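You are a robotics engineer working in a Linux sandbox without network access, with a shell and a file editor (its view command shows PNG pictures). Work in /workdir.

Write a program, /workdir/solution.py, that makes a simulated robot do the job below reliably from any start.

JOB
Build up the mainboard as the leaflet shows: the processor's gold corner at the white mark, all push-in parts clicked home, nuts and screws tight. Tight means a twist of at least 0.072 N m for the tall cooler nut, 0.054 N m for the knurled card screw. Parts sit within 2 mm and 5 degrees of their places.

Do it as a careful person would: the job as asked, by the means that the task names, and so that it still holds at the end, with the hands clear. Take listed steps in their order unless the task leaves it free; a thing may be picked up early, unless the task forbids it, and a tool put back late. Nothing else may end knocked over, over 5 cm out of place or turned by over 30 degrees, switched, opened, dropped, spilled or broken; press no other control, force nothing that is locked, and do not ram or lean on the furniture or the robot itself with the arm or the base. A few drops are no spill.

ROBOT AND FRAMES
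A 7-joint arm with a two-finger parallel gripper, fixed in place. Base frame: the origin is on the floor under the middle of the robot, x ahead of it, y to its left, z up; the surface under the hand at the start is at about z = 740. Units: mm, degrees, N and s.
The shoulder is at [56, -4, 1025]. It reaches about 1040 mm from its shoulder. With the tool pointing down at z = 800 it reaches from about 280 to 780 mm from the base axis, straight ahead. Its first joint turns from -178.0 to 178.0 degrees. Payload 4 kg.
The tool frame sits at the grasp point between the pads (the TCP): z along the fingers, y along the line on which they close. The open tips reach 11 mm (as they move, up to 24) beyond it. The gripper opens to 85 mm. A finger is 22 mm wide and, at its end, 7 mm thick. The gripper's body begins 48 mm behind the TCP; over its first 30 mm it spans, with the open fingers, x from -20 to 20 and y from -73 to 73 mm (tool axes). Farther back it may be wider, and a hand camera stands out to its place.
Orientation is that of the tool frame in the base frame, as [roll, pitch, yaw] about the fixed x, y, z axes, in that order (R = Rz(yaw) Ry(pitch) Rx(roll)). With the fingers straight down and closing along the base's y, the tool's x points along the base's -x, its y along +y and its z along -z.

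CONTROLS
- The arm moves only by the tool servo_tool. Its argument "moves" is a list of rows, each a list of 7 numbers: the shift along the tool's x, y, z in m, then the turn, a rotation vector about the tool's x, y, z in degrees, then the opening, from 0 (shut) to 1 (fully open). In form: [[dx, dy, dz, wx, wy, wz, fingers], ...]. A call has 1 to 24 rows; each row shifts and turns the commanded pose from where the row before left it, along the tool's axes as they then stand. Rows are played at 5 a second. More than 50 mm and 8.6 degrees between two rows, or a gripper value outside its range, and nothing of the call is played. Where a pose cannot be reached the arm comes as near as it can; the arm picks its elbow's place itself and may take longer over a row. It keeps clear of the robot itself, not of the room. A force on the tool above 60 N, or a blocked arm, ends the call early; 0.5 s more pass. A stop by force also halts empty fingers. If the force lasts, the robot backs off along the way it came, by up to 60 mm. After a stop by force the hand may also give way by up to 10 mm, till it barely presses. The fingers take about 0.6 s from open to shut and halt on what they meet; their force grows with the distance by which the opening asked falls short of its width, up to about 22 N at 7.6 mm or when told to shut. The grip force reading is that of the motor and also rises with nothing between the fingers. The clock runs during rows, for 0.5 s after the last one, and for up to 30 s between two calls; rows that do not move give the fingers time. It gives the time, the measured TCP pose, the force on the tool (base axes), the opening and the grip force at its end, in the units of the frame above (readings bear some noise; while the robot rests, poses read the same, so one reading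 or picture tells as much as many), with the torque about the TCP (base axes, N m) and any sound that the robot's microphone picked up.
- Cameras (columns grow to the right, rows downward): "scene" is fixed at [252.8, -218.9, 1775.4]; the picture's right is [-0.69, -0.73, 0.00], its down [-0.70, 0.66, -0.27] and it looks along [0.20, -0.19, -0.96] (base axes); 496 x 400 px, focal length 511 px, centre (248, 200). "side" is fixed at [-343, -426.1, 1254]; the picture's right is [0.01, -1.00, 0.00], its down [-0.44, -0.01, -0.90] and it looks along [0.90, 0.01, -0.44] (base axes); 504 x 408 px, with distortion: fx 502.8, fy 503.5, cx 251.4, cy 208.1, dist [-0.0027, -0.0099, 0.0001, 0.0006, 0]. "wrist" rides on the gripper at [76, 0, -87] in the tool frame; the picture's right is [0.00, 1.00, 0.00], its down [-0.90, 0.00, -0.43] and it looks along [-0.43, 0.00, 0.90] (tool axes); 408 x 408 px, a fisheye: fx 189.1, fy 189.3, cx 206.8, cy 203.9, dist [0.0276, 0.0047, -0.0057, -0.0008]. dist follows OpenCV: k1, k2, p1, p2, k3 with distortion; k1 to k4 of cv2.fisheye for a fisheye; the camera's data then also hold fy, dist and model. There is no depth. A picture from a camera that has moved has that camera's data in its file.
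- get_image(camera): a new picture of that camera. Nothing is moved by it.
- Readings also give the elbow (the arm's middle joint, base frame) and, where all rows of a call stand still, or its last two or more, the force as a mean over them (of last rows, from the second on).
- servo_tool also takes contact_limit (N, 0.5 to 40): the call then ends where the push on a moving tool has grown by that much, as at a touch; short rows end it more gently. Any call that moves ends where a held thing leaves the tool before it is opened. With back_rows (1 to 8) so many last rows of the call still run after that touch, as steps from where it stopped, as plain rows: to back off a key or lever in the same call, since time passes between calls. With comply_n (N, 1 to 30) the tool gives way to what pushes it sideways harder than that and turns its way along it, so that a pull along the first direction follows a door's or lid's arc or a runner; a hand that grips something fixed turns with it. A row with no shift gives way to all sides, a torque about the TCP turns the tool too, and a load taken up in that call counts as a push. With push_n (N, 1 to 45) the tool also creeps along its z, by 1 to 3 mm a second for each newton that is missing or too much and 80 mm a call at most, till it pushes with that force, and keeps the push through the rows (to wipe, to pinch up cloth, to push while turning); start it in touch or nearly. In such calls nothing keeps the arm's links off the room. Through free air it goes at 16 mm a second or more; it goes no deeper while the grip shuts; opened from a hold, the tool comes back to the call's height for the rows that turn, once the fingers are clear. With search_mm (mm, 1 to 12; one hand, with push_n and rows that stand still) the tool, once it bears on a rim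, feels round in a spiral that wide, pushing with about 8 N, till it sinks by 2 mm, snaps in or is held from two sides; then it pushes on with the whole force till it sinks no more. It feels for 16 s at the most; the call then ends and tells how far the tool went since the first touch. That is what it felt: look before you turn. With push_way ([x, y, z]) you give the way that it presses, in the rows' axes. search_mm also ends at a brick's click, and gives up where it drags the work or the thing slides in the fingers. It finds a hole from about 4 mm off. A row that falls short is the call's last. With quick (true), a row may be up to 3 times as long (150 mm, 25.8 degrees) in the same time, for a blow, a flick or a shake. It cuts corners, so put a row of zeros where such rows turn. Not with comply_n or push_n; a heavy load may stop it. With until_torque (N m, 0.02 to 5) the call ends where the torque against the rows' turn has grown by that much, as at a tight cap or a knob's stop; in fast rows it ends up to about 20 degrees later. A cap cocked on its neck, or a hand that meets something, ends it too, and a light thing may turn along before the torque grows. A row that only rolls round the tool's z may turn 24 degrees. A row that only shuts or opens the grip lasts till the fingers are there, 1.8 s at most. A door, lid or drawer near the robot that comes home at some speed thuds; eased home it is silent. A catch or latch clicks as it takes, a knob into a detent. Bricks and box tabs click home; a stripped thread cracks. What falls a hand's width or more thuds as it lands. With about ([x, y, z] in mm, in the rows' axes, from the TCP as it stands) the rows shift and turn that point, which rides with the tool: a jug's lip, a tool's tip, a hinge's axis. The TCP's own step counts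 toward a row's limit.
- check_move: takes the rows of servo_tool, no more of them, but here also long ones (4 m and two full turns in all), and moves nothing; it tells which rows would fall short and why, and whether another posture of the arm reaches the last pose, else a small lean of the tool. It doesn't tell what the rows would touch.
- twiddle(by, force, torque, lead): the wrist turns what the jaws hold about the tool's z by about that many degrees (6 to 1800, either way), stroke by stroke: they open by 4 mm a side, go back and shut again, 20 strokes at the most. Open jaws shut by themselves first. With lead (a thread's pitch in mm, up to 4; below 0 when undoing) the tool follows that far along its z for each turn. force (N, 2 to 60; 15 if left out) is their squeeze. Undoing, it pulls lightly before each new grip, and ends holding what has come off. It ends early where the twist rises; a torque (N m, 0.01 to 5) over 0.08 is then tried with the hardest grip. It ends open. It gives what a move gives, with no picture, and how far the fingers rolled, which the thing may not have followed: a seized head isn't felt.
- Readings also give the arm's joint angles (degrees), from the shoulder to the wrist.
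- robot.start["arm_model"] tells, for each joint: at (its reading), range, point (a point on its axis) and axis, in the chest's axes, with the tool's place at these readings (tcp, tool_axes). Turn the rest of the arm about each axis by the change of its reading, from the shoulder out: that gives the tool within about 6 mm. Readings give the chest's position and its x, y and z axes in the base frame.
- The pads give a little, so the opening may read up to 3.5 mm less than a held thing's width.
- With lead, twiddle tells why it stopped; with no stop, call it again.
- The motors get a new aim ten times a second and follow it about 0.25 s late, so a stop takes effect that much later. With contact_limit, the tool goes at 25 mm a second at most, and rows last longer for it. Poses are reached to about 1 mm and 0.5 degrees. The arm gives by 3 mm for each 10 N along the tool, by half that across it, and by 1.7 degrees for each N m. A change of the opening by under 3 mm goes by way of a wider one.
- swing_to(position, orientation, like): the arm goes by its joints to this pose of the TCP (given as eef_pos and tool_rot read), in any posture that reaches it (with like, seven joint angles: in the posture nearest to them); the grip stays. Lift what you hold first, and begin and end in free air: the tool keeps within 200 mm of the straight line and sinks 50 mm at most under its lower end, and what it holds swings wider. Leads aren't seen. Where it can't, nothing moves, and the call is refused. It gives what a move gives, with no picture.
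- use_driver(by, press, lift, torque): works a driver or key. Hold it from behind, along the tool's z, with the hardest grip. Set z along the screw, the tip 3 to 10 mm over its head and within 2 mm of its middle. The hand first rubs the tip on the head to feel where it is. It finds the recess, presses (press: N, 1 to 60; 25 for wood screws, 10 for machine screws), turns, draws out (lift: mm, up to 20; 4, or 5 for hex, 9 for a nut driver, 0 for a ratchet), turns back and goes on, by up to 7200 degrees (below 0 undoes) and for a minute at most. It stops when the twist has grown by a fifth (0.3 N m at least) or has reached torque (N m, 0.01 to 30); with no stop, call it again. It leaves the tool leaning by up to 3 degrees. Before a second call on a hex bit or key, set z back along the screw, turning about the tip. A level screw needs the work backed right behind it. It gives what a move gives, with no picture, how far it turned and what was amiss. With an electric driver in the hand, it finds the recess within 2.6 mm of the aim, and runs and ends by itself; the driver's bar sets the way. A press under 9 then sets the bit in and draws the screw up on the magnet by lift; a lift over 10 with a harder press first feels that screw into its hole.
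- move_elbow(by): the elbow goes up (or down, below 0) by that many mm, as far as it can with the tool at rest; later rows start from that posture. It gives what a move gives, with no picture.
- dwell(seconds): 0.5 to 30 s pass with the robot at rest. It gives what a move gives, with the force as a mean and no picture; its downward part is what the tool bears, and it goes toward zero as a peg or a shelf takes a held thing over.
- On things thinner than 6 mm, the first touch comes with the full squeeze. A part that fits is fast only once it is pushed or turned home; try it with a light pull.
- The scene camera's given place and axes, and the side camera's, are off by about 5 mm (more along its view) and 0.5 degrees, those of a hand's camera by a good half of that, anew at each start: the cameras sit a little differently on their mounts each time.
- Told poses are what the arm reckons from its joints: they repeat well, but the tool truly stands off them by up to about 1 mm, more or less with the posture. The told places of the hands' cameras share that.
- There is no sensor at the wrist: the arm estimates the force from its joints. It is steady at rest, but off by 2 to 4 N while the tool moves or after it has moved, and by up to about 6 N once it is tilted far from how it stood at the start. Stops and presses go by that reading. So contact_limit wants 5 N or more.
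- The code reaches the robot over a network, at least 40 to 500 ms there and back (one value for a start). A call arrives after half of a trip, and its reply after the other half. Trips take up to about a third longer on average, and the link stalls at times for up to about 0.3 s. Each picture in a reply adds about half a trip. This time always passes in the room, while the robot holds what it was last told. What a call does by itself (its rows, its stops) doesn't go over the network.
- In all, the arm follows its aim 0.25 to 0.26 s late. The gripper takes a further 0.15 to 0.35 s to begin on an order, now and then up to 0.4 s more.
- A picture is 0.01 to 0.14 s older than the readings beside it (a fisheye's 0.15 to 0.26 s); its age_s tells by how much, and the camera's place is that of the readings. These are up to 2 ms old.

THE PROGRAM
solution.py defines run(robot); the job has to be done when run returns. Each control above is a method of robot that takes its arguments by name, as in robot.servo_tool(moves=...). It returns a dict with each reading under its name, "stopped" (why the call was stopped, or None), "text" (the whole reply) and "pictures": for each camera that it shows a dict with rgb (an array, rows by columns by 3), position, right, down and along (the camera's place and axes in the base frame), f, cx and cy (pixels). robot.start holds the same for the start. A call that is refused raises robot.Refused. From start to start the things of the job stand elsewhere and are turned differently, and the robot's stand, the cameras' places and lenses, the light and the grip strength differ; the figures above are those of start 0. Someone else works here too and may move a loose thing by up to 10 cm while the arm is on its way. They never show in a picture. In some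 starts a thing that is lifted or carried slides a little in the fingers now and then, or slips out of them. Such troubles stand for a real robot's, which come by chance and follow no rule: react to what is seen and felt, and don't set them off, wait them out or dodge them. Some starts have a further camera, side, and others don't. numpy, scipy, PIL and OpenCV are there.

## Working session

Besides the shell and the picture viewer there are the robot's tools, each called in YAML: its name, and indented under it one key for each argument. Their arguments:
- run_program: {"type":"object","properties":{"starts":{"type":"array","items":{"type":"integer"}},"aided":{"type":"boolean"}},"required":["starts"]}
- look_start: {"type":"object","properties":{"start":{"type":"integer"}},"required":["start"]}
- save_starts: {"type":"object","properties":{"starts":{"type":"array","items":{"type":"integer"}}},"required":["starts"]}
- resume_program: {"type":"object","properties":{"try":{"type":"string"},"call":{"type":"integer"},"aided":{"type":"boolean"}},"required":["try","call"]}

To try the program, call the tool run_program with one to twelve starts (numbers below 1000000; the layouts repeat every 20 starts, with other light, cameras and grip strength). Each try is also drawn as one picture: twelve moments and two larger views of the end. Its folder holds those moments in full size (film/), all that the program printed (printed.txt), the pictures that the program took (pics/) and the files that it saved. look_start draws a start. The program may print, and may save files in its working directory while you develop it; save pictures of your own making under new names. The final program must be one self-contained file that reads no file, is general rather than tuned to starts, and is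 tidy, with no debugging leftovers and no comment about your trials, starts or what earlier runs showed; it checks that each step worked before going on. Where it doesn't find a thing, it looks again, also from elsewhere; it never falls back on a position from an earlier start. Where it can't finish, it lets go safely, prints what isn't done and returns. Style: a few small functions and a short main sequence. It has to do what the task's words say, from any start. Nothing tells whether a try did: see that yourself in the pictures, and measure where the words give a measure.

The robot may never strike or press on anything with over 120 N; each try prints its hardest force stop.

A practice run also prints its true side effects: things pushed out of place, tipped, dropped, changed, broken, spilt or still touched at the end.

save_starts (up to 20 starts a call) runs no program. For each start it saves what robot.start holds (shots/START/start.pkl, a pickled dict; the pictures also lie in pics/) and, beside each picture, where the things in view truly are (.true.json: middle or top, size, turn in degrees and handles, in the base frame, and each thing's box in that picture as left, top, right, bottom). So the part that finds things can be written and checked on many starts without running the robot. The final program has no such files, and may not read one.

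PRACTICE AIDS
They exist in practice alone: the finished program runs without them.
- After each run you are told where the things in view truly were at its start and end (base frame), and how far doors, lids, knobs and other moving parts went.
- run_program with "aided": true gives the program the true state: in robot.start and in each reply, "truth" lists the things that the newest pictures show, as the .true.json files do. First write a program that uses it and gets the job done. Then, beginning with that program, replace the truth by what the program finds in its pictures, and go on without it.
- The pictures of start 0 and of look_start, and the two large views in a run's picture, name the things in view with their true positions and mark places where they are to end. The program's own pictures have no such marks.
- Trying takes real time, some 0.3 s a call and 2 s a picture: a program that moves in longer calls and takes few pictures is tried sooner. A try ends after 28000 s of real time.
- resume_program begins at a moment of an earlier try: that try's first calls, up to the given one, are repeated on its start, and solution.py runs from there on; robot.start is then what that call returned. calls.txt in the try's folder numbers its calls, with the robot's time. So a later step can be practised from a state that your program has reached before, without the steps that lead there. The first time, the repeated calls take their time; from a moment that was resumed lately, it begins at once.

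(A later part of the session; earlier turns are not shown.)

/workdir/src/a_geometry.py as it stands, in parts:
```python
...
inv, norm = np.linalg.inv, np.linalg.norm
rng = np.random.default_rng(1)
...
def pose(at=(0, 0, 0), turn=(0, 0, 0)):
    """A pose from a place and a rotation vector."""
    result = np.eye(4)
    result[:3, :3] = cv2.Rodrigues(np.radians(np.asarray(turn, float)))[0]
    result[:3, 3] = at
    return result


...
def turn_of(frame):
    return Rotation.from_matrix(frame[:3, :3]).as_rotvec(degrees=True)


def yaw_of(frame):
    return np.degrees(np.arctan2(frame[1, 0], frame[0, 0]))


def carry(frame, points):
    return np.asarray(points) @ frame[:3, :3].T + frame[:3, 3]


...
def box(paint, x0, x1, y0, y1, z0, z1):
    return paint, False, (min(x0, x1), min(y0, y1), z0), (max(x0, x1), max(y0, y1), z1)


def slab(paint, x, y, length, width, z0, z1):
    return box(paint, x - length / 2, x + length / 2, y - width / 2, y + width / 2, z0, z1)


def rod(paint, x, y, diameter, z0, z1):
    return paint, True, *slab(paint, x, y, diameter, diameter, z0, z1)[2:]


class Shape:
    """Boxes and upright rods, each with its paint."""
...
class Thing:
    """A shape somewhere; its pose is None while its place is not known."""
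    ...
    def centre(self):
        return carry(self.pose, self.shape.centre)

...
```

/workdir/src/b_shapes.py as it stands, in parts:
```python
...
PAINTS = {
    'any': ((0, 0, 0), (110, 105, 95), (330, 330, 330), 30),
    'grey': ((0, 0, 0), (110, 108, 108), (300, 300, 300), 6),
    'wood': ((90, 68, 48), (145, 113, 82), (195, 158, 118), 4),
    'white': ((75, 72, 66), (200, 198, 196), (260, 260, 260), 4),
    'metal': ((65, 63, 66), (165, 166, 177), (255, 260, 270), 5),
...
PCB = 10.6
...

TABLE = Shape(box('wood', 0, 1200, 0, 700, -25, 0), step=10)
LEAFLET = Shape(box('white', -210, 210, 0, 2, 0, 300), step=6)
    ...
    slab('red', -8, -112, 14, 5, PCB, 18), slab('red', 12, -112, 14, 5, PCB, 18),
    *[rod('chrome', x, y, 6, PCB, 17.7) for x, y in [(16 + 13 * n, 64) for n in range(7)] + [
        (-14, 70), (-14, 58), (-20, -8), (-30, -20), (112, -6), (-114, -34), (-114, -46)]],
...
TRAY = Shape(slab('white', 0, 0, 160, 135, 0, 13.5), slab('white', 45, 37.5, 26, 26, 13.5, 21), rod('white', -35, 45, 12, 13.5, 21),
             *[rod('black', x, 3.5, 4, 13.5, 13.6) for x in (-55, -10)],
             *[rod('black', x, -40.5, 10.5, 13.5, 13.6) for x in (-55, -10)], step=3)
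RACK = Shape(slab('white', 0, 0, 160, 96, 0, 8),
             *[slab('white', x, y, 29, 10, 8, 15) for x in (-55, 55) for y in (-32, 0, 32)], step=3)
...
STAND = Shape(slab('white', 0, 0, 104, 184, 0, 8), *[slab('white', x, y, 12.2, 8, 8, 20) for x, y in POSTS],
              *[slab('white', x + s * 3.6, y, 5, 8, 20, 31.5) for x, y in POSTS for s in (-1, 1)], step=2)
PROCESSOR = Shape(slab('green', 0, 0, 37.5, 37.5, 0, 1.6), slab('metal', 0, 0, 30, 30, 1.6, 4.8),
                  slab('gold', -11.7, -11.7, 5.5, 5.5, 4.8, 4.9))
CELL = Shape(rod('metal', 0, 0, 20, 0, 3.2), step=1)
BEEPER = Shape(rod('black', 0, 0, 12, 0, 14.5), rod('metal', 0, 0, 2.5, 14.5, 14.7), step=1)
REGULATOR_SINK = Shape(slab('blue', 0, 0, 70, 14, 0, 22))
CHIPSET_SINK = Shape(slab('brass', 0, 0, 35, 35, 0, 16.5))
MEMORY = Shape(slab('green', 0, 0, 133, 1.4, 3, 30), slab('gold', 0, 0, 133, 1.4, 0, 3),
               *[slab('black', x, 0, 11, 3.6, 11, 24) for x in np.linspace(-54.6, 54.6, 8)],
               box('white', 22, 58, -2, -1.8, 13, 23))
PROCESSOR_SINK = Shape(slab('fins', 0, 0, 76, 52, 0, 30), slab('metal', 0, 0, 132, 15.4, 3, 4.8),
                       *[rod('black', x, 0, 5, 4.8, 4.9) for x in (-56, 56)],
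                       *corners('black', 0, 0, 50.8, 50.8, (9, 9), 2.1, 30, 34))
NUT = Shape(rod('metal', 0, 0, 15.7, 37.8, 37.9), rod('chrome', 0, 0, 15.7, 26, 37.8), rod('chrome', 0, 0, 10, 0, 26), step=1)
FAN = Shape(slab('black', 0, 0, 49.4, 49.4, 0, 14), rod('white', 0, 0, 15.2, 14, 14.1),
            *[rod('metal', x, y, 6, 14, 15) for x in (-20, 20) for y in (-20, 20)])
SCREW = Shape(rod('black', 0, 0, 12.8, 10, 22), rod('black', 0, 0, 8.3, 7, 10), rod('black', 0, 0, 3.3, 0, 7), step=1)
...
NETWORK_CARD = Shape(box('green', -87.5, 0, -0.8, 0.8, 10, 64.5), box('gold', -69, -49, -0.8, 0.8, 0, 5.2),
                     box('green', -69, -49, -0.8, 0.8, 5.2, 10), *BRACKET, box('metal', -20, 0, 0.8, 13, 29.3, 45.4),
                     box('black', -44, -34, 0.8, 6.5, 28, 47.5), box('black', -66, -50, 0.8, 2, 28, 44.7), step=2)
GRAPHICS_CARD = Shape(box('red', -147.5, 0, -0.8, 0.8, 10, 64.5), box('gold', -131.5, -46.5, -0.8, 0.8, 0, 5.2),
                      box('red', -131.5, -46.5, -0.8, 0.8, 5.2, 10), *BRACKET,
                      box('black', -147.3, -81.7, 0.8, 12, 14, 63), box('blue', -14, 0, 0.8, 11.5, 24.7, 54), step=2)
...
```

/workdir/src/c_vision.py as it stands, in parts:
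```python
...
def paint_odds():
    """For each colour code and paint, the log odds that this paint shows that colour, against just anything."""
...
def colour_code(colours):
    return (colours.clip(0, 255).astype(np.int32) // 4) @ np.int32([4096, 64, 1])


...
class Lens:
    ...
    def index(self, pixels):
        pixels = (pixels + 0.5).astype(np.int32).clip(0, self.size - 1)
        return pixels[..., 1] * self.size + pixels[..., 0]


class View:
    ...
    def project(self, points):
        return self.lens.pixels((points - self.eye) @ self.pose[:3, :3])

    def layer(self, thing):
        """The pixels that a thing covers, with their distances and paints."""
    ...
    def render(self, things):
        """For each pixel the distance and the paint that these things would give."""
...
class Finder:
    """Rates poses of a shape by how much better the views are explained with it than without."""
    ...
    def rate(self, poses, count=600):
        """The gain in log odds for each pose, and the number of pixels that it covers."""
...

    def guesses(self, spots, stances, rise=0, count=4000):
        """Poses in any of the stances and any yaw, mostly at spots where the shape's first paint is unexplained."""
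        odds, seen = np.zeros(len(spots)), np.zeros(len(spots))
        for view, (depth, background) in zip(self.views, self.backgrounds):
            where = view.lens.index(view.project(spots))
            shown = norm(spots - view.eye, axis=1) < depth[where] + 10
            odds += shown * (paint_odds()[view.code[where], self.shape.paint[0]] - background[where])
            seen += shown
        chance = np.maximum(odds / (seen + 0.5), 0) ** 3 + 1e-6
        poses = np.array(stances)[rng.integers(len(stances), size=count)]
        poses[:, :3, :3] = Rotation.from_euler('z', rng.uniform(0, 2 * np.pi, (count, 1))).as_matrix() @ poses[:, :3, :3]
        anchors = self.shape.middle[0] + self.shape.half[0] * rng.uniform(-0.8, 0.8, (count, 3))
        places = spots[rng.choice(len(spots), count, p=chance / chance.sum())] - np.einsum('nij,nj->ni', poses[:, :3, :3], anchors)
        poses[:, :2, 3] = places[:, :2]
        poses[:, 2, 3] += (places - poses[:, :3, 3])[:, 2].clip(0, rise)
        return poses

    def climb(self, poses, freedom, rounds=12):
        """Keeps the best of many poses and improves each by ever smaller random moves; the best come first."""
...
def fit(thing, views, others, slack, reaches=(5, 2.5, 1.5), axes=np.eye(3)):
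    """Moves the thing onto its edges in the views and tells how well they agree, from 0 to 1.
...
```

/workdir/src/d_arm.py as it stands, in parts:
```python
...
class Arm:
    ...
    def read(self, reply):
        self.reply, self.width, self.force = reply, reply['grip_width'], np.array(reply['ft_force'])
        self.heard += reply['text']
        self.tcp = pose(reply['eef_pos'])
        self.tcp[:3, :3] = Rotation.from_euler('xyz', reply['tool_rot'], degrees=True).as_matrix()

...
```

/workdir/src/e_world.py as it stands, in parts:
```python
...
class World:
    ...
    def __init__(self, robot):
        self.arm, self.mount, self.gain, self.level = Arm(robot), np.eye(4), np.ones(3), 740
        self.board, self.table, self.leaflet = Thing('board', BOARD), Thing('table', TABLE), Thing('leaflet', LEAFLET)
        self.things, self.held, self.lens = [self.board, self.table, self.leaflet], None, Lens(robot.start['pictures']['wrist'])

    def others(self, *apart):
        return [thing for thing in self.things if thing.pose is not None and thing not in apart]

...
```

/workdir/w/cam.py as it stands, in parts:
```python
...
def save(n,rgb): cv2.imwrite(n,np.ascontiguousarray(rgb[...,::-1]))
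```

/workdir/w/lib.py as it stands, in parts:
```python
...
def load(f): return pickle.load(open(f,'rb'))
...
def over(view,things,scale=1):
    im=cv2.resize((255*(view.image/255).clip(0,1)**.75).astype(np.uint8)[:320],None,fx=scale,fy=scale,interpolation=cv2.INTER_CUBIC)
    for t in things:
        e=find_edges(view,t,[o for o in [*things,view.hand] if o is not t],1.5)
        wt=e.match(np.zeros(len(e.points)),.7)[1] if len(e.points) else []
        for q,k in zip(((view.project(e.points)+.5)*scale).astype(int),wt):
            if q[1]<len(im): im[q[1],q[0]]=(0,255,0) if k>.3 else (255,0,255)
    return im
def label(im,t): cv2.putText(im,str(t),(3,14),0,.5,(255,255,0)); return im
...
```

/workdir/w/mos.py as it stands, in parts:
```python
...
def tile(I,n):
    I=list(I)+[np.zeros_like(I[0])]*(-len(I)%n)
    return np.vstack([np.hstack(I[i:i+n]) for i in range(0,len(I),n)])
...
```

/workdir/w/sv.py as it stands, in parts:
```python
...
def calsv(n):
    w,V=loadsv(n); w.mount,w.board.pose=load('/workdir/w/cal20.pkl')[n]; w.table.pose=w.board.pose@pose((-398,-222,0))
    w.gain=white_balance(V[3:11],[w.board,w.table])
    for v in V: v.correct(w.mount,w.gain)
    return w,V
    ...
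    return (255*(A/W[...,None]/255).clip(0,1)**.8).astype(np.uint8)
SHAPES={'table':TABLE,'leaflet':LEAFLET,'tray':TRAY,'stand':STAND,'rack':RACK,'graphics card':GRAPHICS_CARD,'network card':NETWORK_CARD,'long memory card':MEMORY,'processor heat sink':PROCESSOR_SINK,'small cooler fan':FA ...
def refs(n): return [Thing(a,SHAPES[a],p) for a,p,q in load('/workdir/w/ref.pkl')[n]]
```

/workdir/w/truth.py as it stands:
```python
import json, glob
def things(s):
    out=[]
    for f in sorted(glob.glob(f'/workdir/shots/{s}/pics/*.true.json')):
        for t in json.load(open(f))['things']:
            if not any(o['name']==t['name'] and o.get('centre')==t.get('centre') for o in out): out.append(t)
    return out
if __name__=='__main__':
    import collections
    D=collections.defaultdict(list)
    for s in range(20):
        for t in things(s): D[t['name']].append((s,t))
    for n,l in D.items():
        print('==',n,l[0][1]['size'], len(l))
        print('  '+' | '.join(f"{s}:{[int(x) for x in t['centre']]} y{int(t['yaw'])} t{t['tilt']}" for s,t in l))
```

View /workdir/w/t.png

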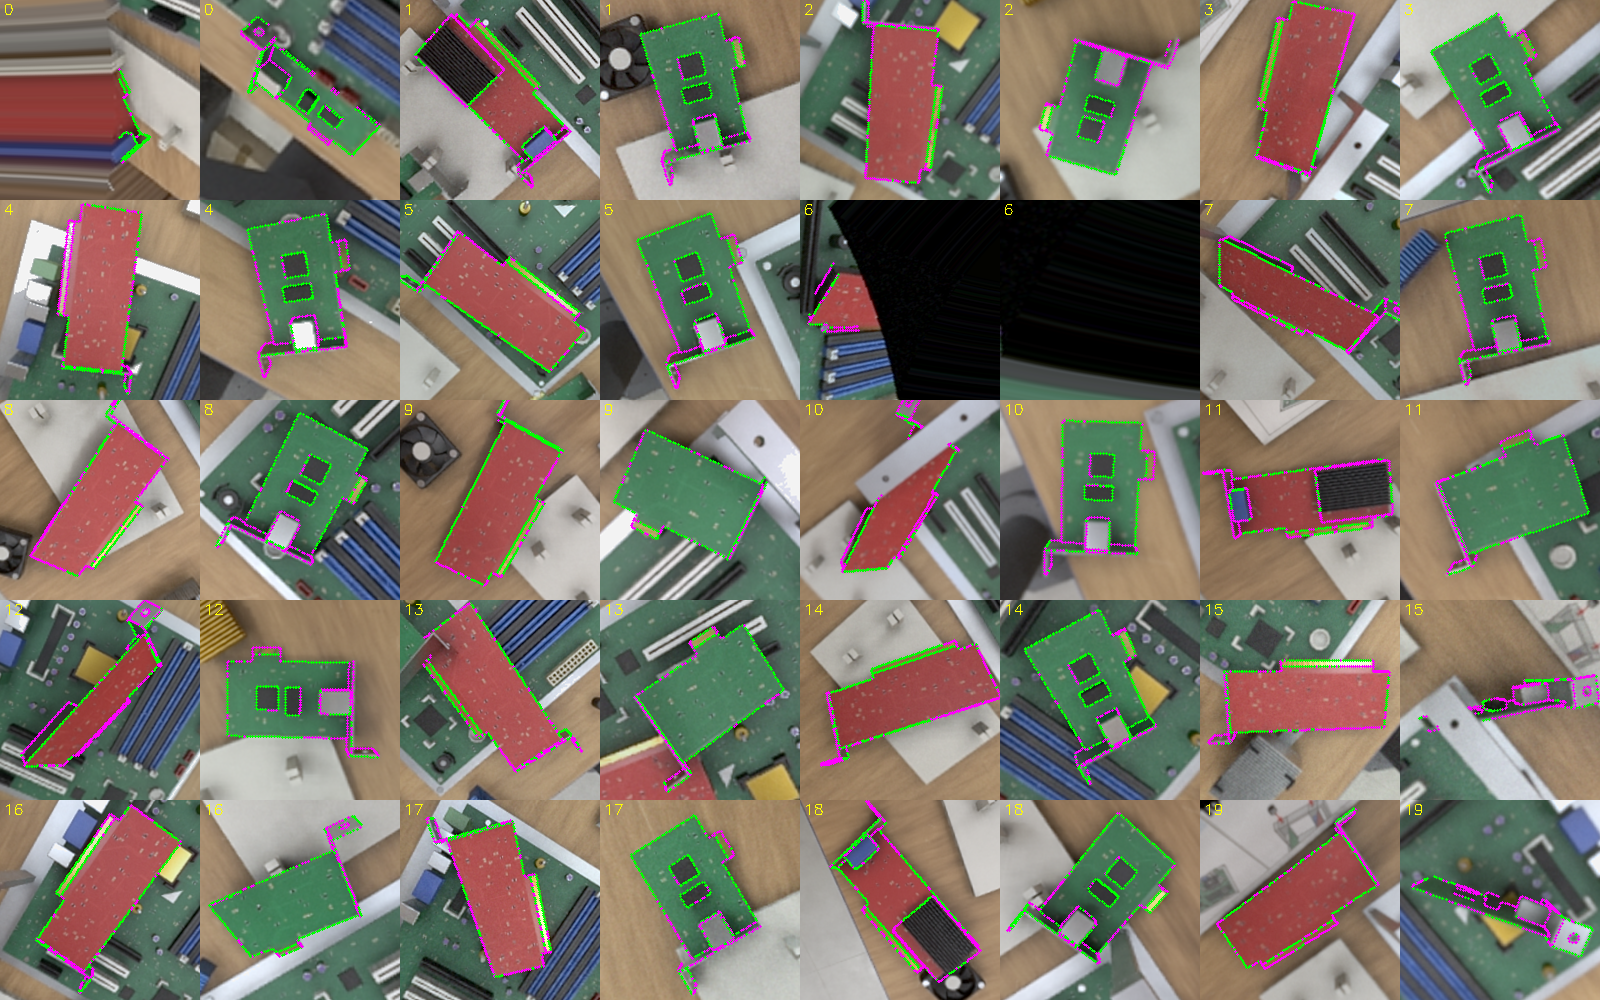

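```bash
cd /workdir/w; cat > p1.py <<'E'
from sv import *
import collections
from multiprocessing import Pool
names=list(PAINTS)
def go(n):
    w,V=calsv(n); T=[w.board,w.table]+refs(n); D=collections.defaultdict(list)
    for v in V[1:]:
        dep,paint=v.render(T); who=np.full(len(dep),-1)
        for k,t in enumerate(T):
            wh,d,p=v.layer(t); who[wh[d<=dep[wh]+1e-3]]=k
        lab=(who*20+paint).reshape(408,408).astype(np.float32); k3=np.ones((3,3),np.uint8)
        ok=((cv2.erode(lab,k3)==cv2.dilate(lab,k3)).ravel())&(who>=0)&(dep<400)&(paint>0)
        for l in np.unique(lab.ravel()[ok]).astype(int):
            c=v.image.reshape(-1,3)[ok&(lab.ravel()==l)]
            D[T[l//20].name,names[l%20]].append(c[rng.permutation(len(c))[:1500]])
    return {k:np.vstack(c) for k,c in D.items()}
with Pool(2) as p: R=p.map(go,range(20))
pickle.dump(R,open('cols.pkl','wb'))
E
cat > p2.py <<'E'
from lib import *
R=load('cols.pkl')
for k in sorted({k for r in R for k in r},key=lambda k:k[::-1]):
    c=np.vstack([r[k] for r in R if k in r]); L=c.sum(1); o=np.argsort(L); n=len(c)
    if n<300: continue
    f=lambda a,b:np.median(c[o[int(a*n):int(b*n)]],0).round().astype(int)
    pi=list(PAINTS).index(k[1]); od=[paint_odds()[colour_code(r[k]),pi].mean() for r in R if k in r]
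    print(f'{k[1]:6s} {k[0][:14]:14s} {n:6d}',f(0,.04),f(.1,.2),f(.45,.55),f(.8,.9),f(.96,1),'odds %.1f %.1f'%(min(od),np.median(od)))
E
export OMP_NUM_THREADS=1 OPENBLAS_NUM_THREADS=1; python3 p1.py; python3 p2.py
```

```text
black  beeper           4985 [4 7 3] [16 12  7] [35 33 31] [53 53 53] [71 71 72] odds 1.4 2.3
black  board          318034 [7 8 6] [23 24 23] [41 42 43] [53 54 58] [63 64 68] odds 3.0 3.2
black  graphics card   35050 [6 3 2] [17 14 13] [27 25 26] [51 42 42] [121  61  61] odds -0.8 2.3
black  knurled card s  14642 [17 11  4] [31 26 22] [43 41 40] [62 61 61] [85 84 87] odds 1.8 2.7
black  long memory ca   2125 [17 22 16] [28 29 24] [39 39 34] [50 52 45] [65 66 60] odds 1.4 2.9
black  network card    21221 [ 9 12  8] [30 32 30] [37 38 38] [45 48 48] [55 58 59] odds 2.9 3.2
black  processor heat   1782 [15 12  8] [26 22 20] [36 33 31] [54 52 50] [77 76 76] odds 1.6 2.9
black  small cooler f  82061 [5 3 1] [16 13  9] [30 27 26] [44 43 43] [60 60 60] odds 2.8 3.0
black  tray             2692 [38 35 29] [55 53 46] [74 72 67] [110  93  74] [200 200 198] odds -2.3 0.3
blue   board          222838 [ 9 25 63] [25 45 92] [ 47  68 121] [ 64  86 146] [ 80 104 168] odds 3.5 3.7
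blue   graphics card    4942 [19 15 28] [36 37 72] [ 49  64 124] [ 70  85 146] [ 78  92 156] odds -2.0 1.7
blue   long regulator  68742 [11 18 35] [19 28 48] [33 51 88] [ 55  82 133] [ 85 112 170] odds 1.9 2.5
board  board          457804 [29 43 34] [41 67 52] [50 82 64] [59 92 73] [ 77 105  88] odds 3.2 3.4
brass  square chipset  62824 [51 28  0] [69 44  6] [97 71 24] [131 104  50] [175 142  76] odds 2.5 3.1
chrome board           15507 [13 29 17] [39 49 44] [ 89  84 112] [115 114 141] [153 158 180] odds -0.4 -0.4
chrome graphics card   10460 [30 23 22] [37 43 36] [64 58 49] [85 78 73] [136 121 121] odds -0.3 0.6
chrome network card    15125 [16 30 19] [27 42 30] [57 55 47] [82 83 78] [117 120 118] odds -0.5 0.4
chrome tall cooler nu  12897 [60 48 29] [80 60 37] [93 71 46] [103  83  61] [131 127 118] odds 1.0 2.0
cream  board           49308 [52 50 36] [69 67 54] [118 114  96] [151 147 130] [181 180 165] odds 1.6 2.0
fins   processor heat 192997 [49 41 34] [67 60 53] [96 96 97] [134 136 141] [176 182 191] odds 0.8 1.0
gold   board           67813 [21 30  2] [107  81  28] [170 136  51] [211 186  85] [232 229 161] odds -0.5 2.5
gold   graphics card   13099 [94 57 32] [124  80  41] [166 123  64] [210 200 128] [242 247 200] odds -0.6 0.9
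gold   network card     2902 [74 75 37] [94 88 44] [120 111  59] [186 177 106] [232 236 190] odds -1.4 -0.5
green  board           23840 [31 50 33] [46 69 48] [73 97 76] [113 143 112] [200 212 225] odds -1.0 0.2
green  long memory ca   2778 [33 46 30] [40 59 40] [55 72 55] [81 97 83] [101 122 110] odds -1.4 0.1
green  network card   198734 [21 44 26] [40 80 54] [48 98 66] [ 58 110  76] [ 76 120  90] odds 2.1 3.4
green  processor        3157 [44 76 54] [53 84 62] [75 96 81] [114 133 122] [140 160 153] odds -2.0 -0.4
metal  board          449230 [37 47 41] [98 97 96] [143 146 151] [189 197 209] [240 240 240] odds 0.2 1.4
metal  coin cell       12667 [128 124 121] [147 148 152] [186 191 199] [240 240 240] [240 244 259] odds -0.3 1.1
metal  graphics card    5486 [37 38 30] [53 55 48] [91 90 86] [116 115 114] [146 152 158] odds -1.9 -0.9
metal  network card    28528 [15 34 18] [52 54 43] [121 121 120] [178 182 187] [240 240 240] odds -1.9 -0.0
metal  processor       28560 [129 123 118] [143 139 140] [191 199 211] [240 240 240] [240 244 262] odds -0.6 0.4
metal  processor heat  16688 [72 72 72] [89 90 91] [121 123 126] [183 191 198] [240 240 240] odds -0.1 1.0
metal  small cooler f    613 [92 84 79] [113 108 107] [140 139 140] [209 215 230] [240 240 240] odds -0.7 0.6
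metal  tall cooler nu   9480 [115 112 110] [136 132 129] [172 173 174] [240 240 240] [240 240 240] odds -0.8 0.5
red    board            7877 [36  5  1] [53 17 12] [76 36 33] [97 54 52] [116  70  70] odds 0.1 1.8
red    graphics card  244442 [106  34  32] [126  42  40] [144  53  52] [157  63  63] [170  85  82] odds 2.1 3.1
white  board          196508 [47 48 46] [72 73 70] [136 138 135] [185 188 188] [215 217 220] odds -0.7 0.6
white  rack           136754 [54 59 50] [104 104 100] [153 153 150] [180 180 177] [199 198 196] odds 0.4 1.1
white  small cooler f   3992 [147 141 135] [157 157 152] [172 171 167] [184 185 181] [199 203 197] odds 0.8 2.0
white  stand          251001 [88 82 71] [138 136 129] [168 168 161] [188 188 182] [210 214 210] odds -0.0 1.9
white  tray           211820 [84 76 63] [161 162 158] [195 195 191] [212 217 212] [240 240 240] odds -0.1 2.2
wood   table          480000 [84 67 48] [116  91  64] [141 112  81] [162 131  95] [172 169 167] odds 2.7 3.2
```

```bash
cd /workdir; python3 - <<'E'
p='src/b_shapes.py'; s=open(p).read()
a=s.index("    'wood':"); b=s.index("}\nPCB")
s=s[:a]+'''    'wood': ((80, 62, 44), (141, 112, 81), (190, 155, 115), 4),
    'white': ((60, 58, 52), (180, 180, 177), (270, 270, 270), 4),
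    'metal': ((55, 55, 53), (170, 172, 178), (290, 290, 295), 5),
    'chrome': ((25, 28, 22), (85, 72, 55), (170, 170, 175), 11),
    'fins': ((35, 28, 22), (96, 95, 95), (200, 208, 220), 5),
    'black': ((0, 0, 0), (37, 36, 36), (85, 85, 88), 4),
    'board': ((22, 36, 28), (50, 82, 64), (82, 120, 97), 4),
    'green': ((18, 40, 24), (49, 98, 66), (82, 140, 102), 5),
    'blue': ((4, 12, 35), (42, 62, 112), (95, 125, 195), 7),
    'red': ((60, 10, 8), (140, 51, 50), (190, 90, 88), 6),
    'gold': ((80, 60, 15), (172, 137, 55), (245, 250, 185), 11),
    'brass': ((45, 22, 0), (98, 71, 24), (200, 168, 95), 7),
    'cream': ((45, 43, 32), (118, 114, 96), (195, 195, 180), 6),
'''+s[b:]
s=s.replace("*[rod('chrome', x, y, 6, PCB, 17.7)","*[rod('any', x, y, 6, PCB, 17.7)")
s=s.replace("TABLE = Shape(box('wood', 0, 1200, 0, 700, -25, 0), step=10)","TABLE = Shape(box('wood', 0, 1000, 0, 700, -25, 0), step=10)")
open(p,'w').write(s)
E
cd w; cat > c4.py <<'E'
from sv import *
I=[]
for n in (2,5,8,11,17,19):
    w,V=calsv(n); F=load('found.pkl')[n]; T=[Thing(a,SHAPES[a],p) for a,p,*_ in F if a in('leaflet',)]
    for n2,(a,p,*_) in enumerate(F[:2]): l=inv(w.board.pose)@p; print(n,a,l[:3,3],round(yaw_of(l)),end=' ')
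    print(); I.append(label(over(V[0],T+[w.table]),n)); I.append(over(V[7],T+[w.table]))
save('t.png',tile(I,4))
E
python3 c4.py
```

```text
2 table [-552.1  -223.83   -0.02] 0 2 leaflet [-396.75  -68.21    0.98] 90 
5 table [-567.15 -221.51    0.04] 0 5 leaflet [-291.36  229.37    0.87] -173 
8 table [-450.57 -247.99   -0.02] 3 8 leaflet [-16.79 279.64   0.89] 161 
11 table [-551.02 -214.82   -0.01] 1 11 leaflet [-397.13  -68.05    1.01] 90 
17 table [-242.87 -450.96    0.01] 11 17 leaflet [  46.31 -223.49    1.  ] -180 
19 table [-408.37 -211.5    -0.03] 1 19 leaflet [-337.28  228.9     1.  ] -155 
```

View /workdir/w/t.png

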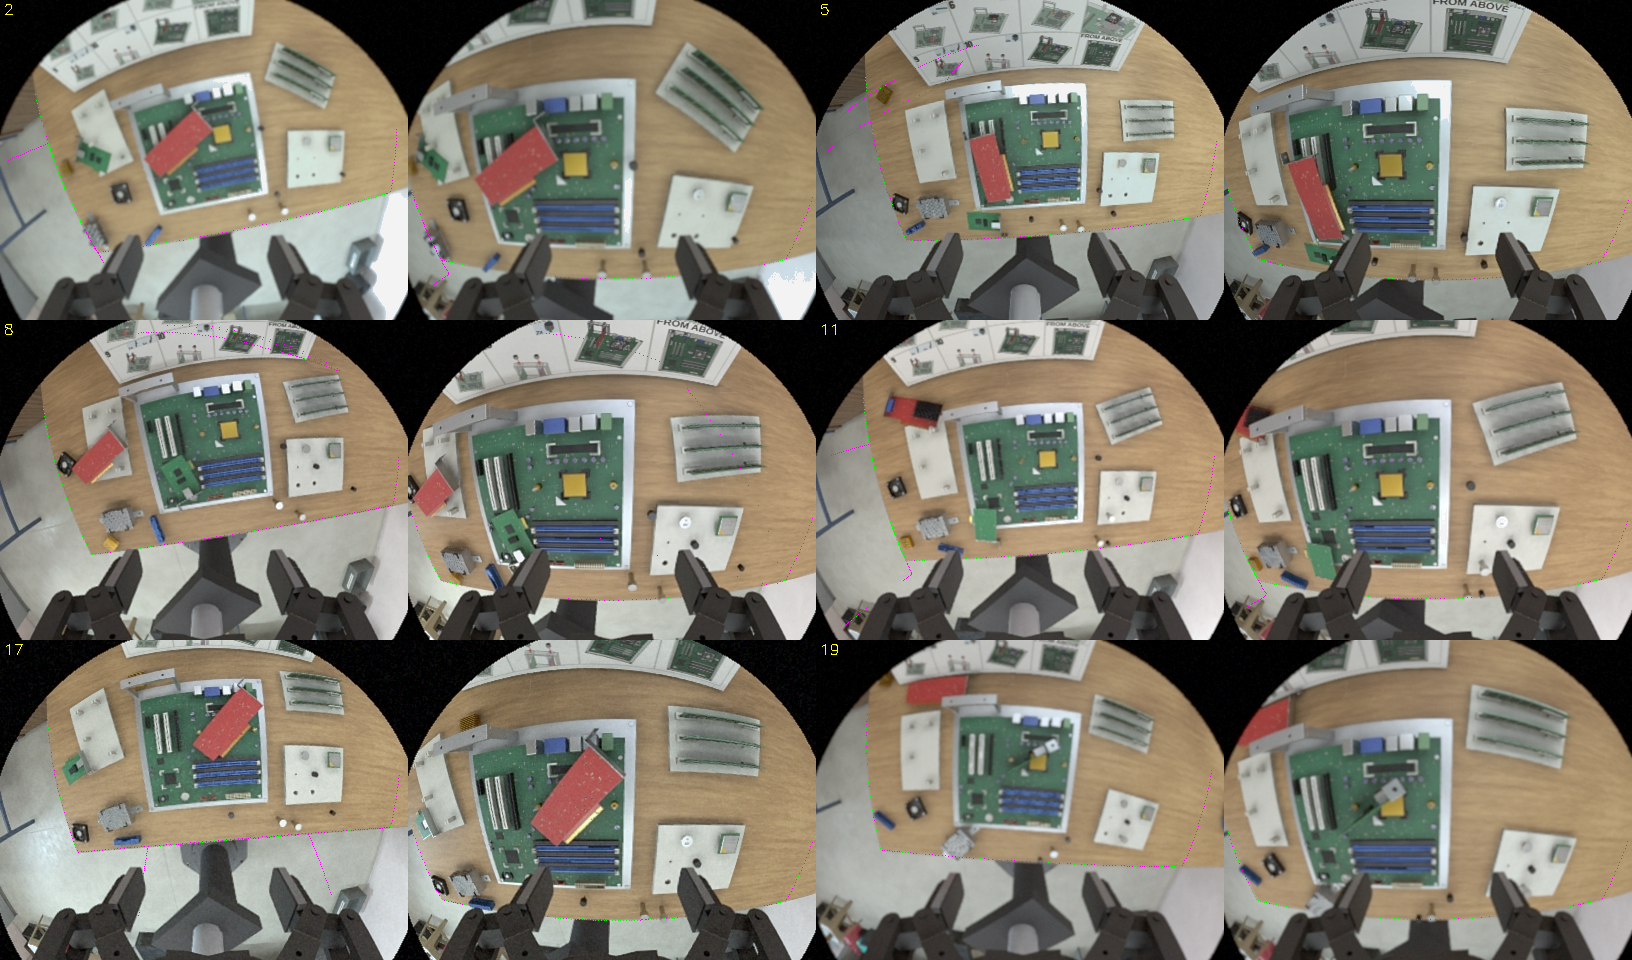

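```bash
cd /workdir; python3 - <<'E'
p='src/b_shapes.py'; s=open(p).read()
s=s.replace("TABLE = Shape(box('wood', 0, 1000, 0, 700, -25, 0), step=10)\n","FLOOR = Shape(slab('white', 0, 0, 6000, 6000, -10, 0), step=1000)\n")
open(p,'w').write(s)
p='src/c_vision.py'; s=open(p).read()
a=s.index("    def guesses("); b=s.index("        chance = np.maximum")
s=s[:a]+'''    def guesses(self, spots, stances, rise=0, count=4000):
        """Poses in any of the stances and any yaw, mostly at spots where the shape's first paint is unexplained."""
        odds, seen = np.zeros(len(spots)), np.zeros(len(spots))
        for view, (depth, background) in zip(self.views, self.backgrounds):
            where = view.lens.index(view.project(spots))
            shown = norm(spots - view.eye, axis=1) < depth[where] + 10
            odds += shown * (paint_odds()[view.code[where], self.shape.paint[0]] - background[where])
            seen += shown
'''+s[b:]
open(p,'w').write(s)
p='src/e_world.py'; s=open(p).read()
s=s.replace("Thing('table', TABLE), Thing('leaflet', LEAFLET)","Thing('table', None), Thing('leaflet', LEAFLET)")
s=s.replace("[self.board, self.table, self.leaflet], None, Lens","[self.board, self.table, Thing('floor', FLOOR, np.eye(4))], None, Lens")
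s+='''def measure_table(world, views):
    """The table reaches as far along the board's axes as wood is seen."""
    steps = np.arange(-600, 600, 4)
    spots = carry(world.board.pose, np.dstack([*np.meshgrid(steps, steps), np.zeros((len(steps),) * 2)]))
    wood, seen = 0, 0.01
    for view in views:
        where = view.lens.index(view.project(spots))
        shown = view.render([world.board])[0][where] > 5000
        wood, seen = wood + shown * (paint_odds()[view.code[where], list(PAINTS).index('wood')] > 1), seen + shown
    wood = wood / seen > 0.7
    xs, ys = (steps[wood.sum(axis) > 0.4 * wood.sum(axis).max()] for axis in (0, 1))
    world.table.shape, world.table.pose = Shape(box('wood', xs[0], xs[-1], ys[0], 600, -25, 0), step=20), world.board.pose


'''
open(p,'w').write(s)
p='w/sv.py'; s=open(p).read()
s=s.replace("w.table.pose=w.board.pose@pose((-398,-222,0))","w.level=w.board.pose[2,3]; measure_table(w,V[:11])").replace("'table':TABLE,","")
open(p,'w').write(s)
E
cd w; cat > f1.py <<'E'
from sv import *
from multiprocessing import Pool
UP=[(0,0,0)]; ROD=[(0,0,0),(0,0,0),(90,0,0),(180,0,0)]; CARD=[(90,0,0),(-90,0,0),(0,0,0),(45,0,0),(-45,0,0)]
KINDS=[('leaflet',LEAFLET,[(-28.4,0,0)],0,0),('tray',TRAY,UP,0,0),('stand',STAND,UP,0,0),('rack',RACK,UP,0,0),
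('graphics card',GRAPHICS_CARD,CARD,30,20),('network card',NETWORK_CARD,CARD,30,20),*[('long memory card',MEMORY,UP,10,0)]*3,('processor heat sink',PROCESSOR_SINK,UP,3,0),
('small cooler fan',FAN,UP,10,0),('long regulator heat sink',REGULATOR_SINK,UP,10,0),('square chipset heat sink',CHIPSET_SINK,UP,10,0),('processor',PROCESSOR,UP,22,0),('coin cell',CELL,UP,22,0),
*[('tall cooler nut',NUT,UP,14,0)]*2,*[('knurled card screw',SCREW,ROD,14,0)]*2,('beeper',BEEPER,ROD[:3],14,0)]
HOMES={'long memory card':('rack',[(0,y,8) for y in(-32,0,32)]),'processor':('tray',[(45,37.5,21)]),'coin cell':('tray',[(-35,45,21)]),
'tall cooler nut':('tray',[(x,-40.5,4) for x in(-55,-10)]),'knurled card screw':('tray',[(x,3.5,6.5) for x in(-55,-10)])}
CUBE=[pose(turn=t) for t in Rotation.create_group('O').as_rotvec(degrees=True)]
def resting(shape,turns,level): return [pose((level-carry(pose(turn=t),shape.hull)[:,2].min())*Z)@pose(turn=t) for t in turns]
def go(n):
    w,V=calsv(n); V=V[:11]; out=[]; tb=w.table.shape
    spots=carry(w.board.pose,rng.uniform((*tb.low[0,:2],2),(450,330,45),(60000,3)))
    for name,shape,turns,rise,tilt in KINDS:
        t0=time.time(); t=Thing(name,shape)
        F=Finder(shape,V,w.others()); r=shape.radius; s=2+r/6
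        free=np.array((s,s,min(rise/4,s),tilt,tilt,np.degrees(s/r)))
        best=F.climb(F.guesses(spots,resting(shape,turns,w.level),rise),free)[0]
        m=pose(shape.middle[0]); c=[best@m@k@inv(m) for k in CUBE if tilt or k[2,2]>.9 and name!='leaflet' or np.trace(k)>3.9]
        if name in HOMES:
            h=[o for o in w.things if o.name==HOMES[name][0]][0]; c+=[h.pose@pose(p) for p in HOMES[name][1]]
        poses=F.climb(np.array(c),free/3,6)
        t.pose=poses[0]; 
        q=fit(t,V,w.others(),(5,5,.01+rise/5,.01+tilt/4,.01+tilt/4,5),(3,1.5))
        g,c=F.rate(np.array([t.pose,poses[0]]))
        w.things.append(t); out.append((name,t.pose,q,g[0],c[0],g[1],time.time()-t0))
    if n<4: print(tb.low,tb.high)
    return out
if __name__=='__main__':
    N=[int(a) for a in sys.argv[1:]] or range(20)
    with Pool(2) as p: R=dict(zip(N,p.map(go,N)))
    pickle.dump(R,open('found.pkl','wb'))
E
cat > f2.py <<'E'
from f1 import *
import collections
R=load('found.pkl'); D=collections.defaultdict(list); SH=SHAPES
for n,out in R.items():
    T=refs(n); B=load('cal20.pkl')[n][1]
    for name,p,q,g,c,g0,dt in out:
        t=Thing(name,SH[name],p); o=[x for x in T if x.name==name]
        if name=='leaflet': l=inv(B)@p; print(n,l[:2,3].round(),round(yaw_of(l)),end='; ')
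        e=min([norm(t.centre()-x.centre()) for x in o] or [0]); a=min([norm(turn_of(inv(p)@x.pose)) for x in o] or [0])
        if name in('graphics card','network card','processor','long memory card','tray','stand') and a>10: e+=1000
        D[name].append((n,e,q,g/c,dt))
print()
for name,l in D.items():
    a=np.array(l); ok=a[:,1]<5; b=a[ok] if ok.any() else a
    print(f'{name[:20]:20s} ok {ok.sum()}/{len(a)} err {np.median(b[:,1]):.1f} q {b[:,2].min():.2f}-{np.median(b[:,2]):.2f} g {b[:,3].min():.2f}-{np.median(b[:,3]):.2f} t {a[:,4].mean():.1f}', ' '.join('%d:%.0f(q%.2f g%.2f)'%tuple(r[:4]) for r in a[~ok][:10]))
E
export OMP_NUM_THREADS=1 OPENBLAS_NUM_THREADS=1; time python3 f1.py; python3 f2.py
```

```text
[[-404. -212.  -25.]] [[596. 600.   0.]]
[[-396. -216.  -25.]] [[596. 600.   0.]]
[[-396. -216.  -25.]] [[596. 600.   0.]]
[[-396. -216.  -25.]] [[596. 600.   0.]]
0 [162. 255.] 171; 1 [-201.  164.] -92; 2 [-108.  197.] 67; 3 [-175.  117.] -100; 4 [-145.  251.] 84; 5 [ 29. 185.] 0; 6 [-103.  188.] 62; 7 [151. 249.] 173; 8 [ 33. 189.] 0; 9 [116. 249.] 4; 10 [ 76. 231.] -2; 11 [-229.  -21.] -40; 12 [-197.  -23.] -43; 13 [-13. 290.] 162; 14 [249. -77.] 14; 15 [ 305. -344.] 60; 16 [ 52. 210.] -4; 17 [133. 244.] 179; 18 [146. 217.] 7; 19 [ 212. -136.] -6; 
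leaflet              ok 20/20 err 0.0 q 0.04-0.07 g -4.93-0.98 t 2.2 
tray                 ok 3/20 err 0.2 q 0.39-0.47 g 3.41-3.48 t 1.0 0:1000(q0.48 g4.14) 1:1000(q0.49 g4.08) 2:1000(q0.42 g3.27) 3:1000(q0.47 g4.14) 4:1001(q0.29 g3.79) 5:1000(q0.41 g2.82) 6:1000(q0.42 g2.27) 9:1000(q0.49 g4.02) 10:1000(q0.43 g4.08) 11:1000(q0.45 g3.92)
stand                ok 11/20 err 0.3 q 0.29-0.43 g 2.34-3.65 t 1.0 1:1325(q0.26 g2.99) 2:1294(q0.27 g2.90) 8:1296(q0.27 g2.11) 10:1001(q0.41 g3.66) 13:1521(q0.49 g4.21) 15:1451(q0.42 g3.82) 16:1000(q0.31 g3.79) 18:1499(q0.45 g4.04) 19:1545(q0.08 g3.21)
rack                 ok 10/20 err 0.3 q 0.47-0.59 g 2.65-2.94 t 0.9 2:312(q0.37 g2.46) 4:387(q0.47 g3.06) 5:298(q0.60 g2.84) 8:321(q0.58 g2.88) 9:314(q0.38 g2.77) 12:272(q0.60 g2.64) 15:454(q0.50 g2.76) 16:330(q0.59 g2.80) 17:415(q0.56 g2.53) 18:339(q0.57 g2.86)
graphics card        ok 20/20 err 0.2 q 0.25-0.40 g 2.82-4.73 t 1.2 
network card         ok 12/20 err 0.2 q 0.27-0.40 g 2.92-3.37 t 1.0 2:1050(q0.08 g2.64) 3:1030(q0.06 g1.95) 6:1012(q0.28 g3.62) 8:1039(q0.12 g1.37) 9:1020(q0.25 g3.19) 12:1539(q0.10 g1.46) 14:1016(q0.25 g1.65) 19:1188(q0.05 g1.02)
long memory card     ok 2/60 err 0.8 q 0.28-0.29 g 0.45-0.51 t 0.6 0:384(q0.05 g0.55) 0:1005(q0.23 g0.37) 1:1212(q0.10 g1.36) 1:1215(q0.13 g1.72) 1:1276(q0.08 g0.18) 2:1182(q0.06 g1.41) 2:1000(q0.18 g0.48) 2:1002(q0.16 g0.50) 3:1100(q0.05 g1.11) 3:1413(q0.09 g0.73)
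processor heat sink  ok 20/20 err 0.2 q 0.24-0.40 g 2.81-3.08 t 1.0 
small cooler fan     ok 20/20 err 0.3 q 0.34-0.49 g 3.10-3.59 t 0.8 
long regulator heat  ok 20/20 err 0.7 q 0.24-0.42 g 3.23-3.75 t 1.0 
square chipset heat  ok 17/20 err 1.0 q 0.34-0.54 g 3.56-4.81 t 0.6 4:13(q0.48 g4.88) 6:399(q0.21 g1.49) 19:21(q0.20 g5.39)
processor            ok 0/20 err 1389.7 q 0.00-0.09 g -0.83-1.62 t 0.5 0:1488(q0.00 g1.73) 1:1453(q0.06 g1.62) 2:1333(q0.09 g2.01) 3:1254(q0.00 g3.06) 4:1436(q0.10 g2.21) 5:1284(q0.13 g0.56) 6:1451(q0.07 g2.67) 7:1290(q0.00 g1.96) 8:1263(q0.04 g1.44) 9:1459(q0.12 g-0.58)
coin cell            ok 0/20 err 317.2 q 0.00-0.13 g 0.13-1.97 t 0.6 0:87(q0.19 g0.83) 1:350(q0.12 g2.36) 2:409(q0.22 g2.10) 3:249(q0.18 g2.98) 4:334(q0.11 g2.45) 5:474(q0.09 g2.94) 6:361(q0.17 g3.73) 7:305(q0.14 g0.13) 8:281(q0.31 g1.84) 9:83(q0.17 g1.37)
tall cooler nut      ok 13/40 err 0.1 q 0.39-0.57 g 0.17-0.77 t 0.6 0:460(q0.17 g1.38) 1:447(q0.13 g1.77) 1:440(q0.11 g1.76) 2:410(q0.08 g1.60) 3:378(q0.15 g1.36) 3:479(q0.11 g2.29) 4:422(q0.10 g1.92) 4:437(q0.11 g2.20) 5:485(q0.13 g1.99) 5:461(q0.13 g2.21)
knurled card screw   ok 8/40 err 0.2 q 0.35-0.58 g 1.45-1.93 t 0.8 1:68(q0.36 g2.02) 2:222(q0.10 g3.05) 3:363(q0.16 g3.08) 3:261(q0.29 g1.32) 4:181(q0.16 g2.41) 4:10(q0.44 g1.70) 5:317(q0.27 g2.74) 5:297(q0.13 g3.40) 6:196(q0.42 g2.19) 6:284(q0.14 g1.92)
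beeper               ok 0/20 err 189.7 q 0.12-0.31 g -0.79-2.13 t 0.7 0:77(q0.47 g2.18) 1:174(q0.27 g2.13) 2:501(q0.19 g2.33) 3:471(q0.26 g1.91) 4:393(q0.15 g2.43) 5:368(q0.36 g2.48) 6:120(q0.46 g2.33) 7:97(q0.42 g1.45) 8:250(q0.45 g2.13) 9:154(q0.17 g2.26)
real	3m24.706s
user	5m50.581s
sys	0m15.433s
```

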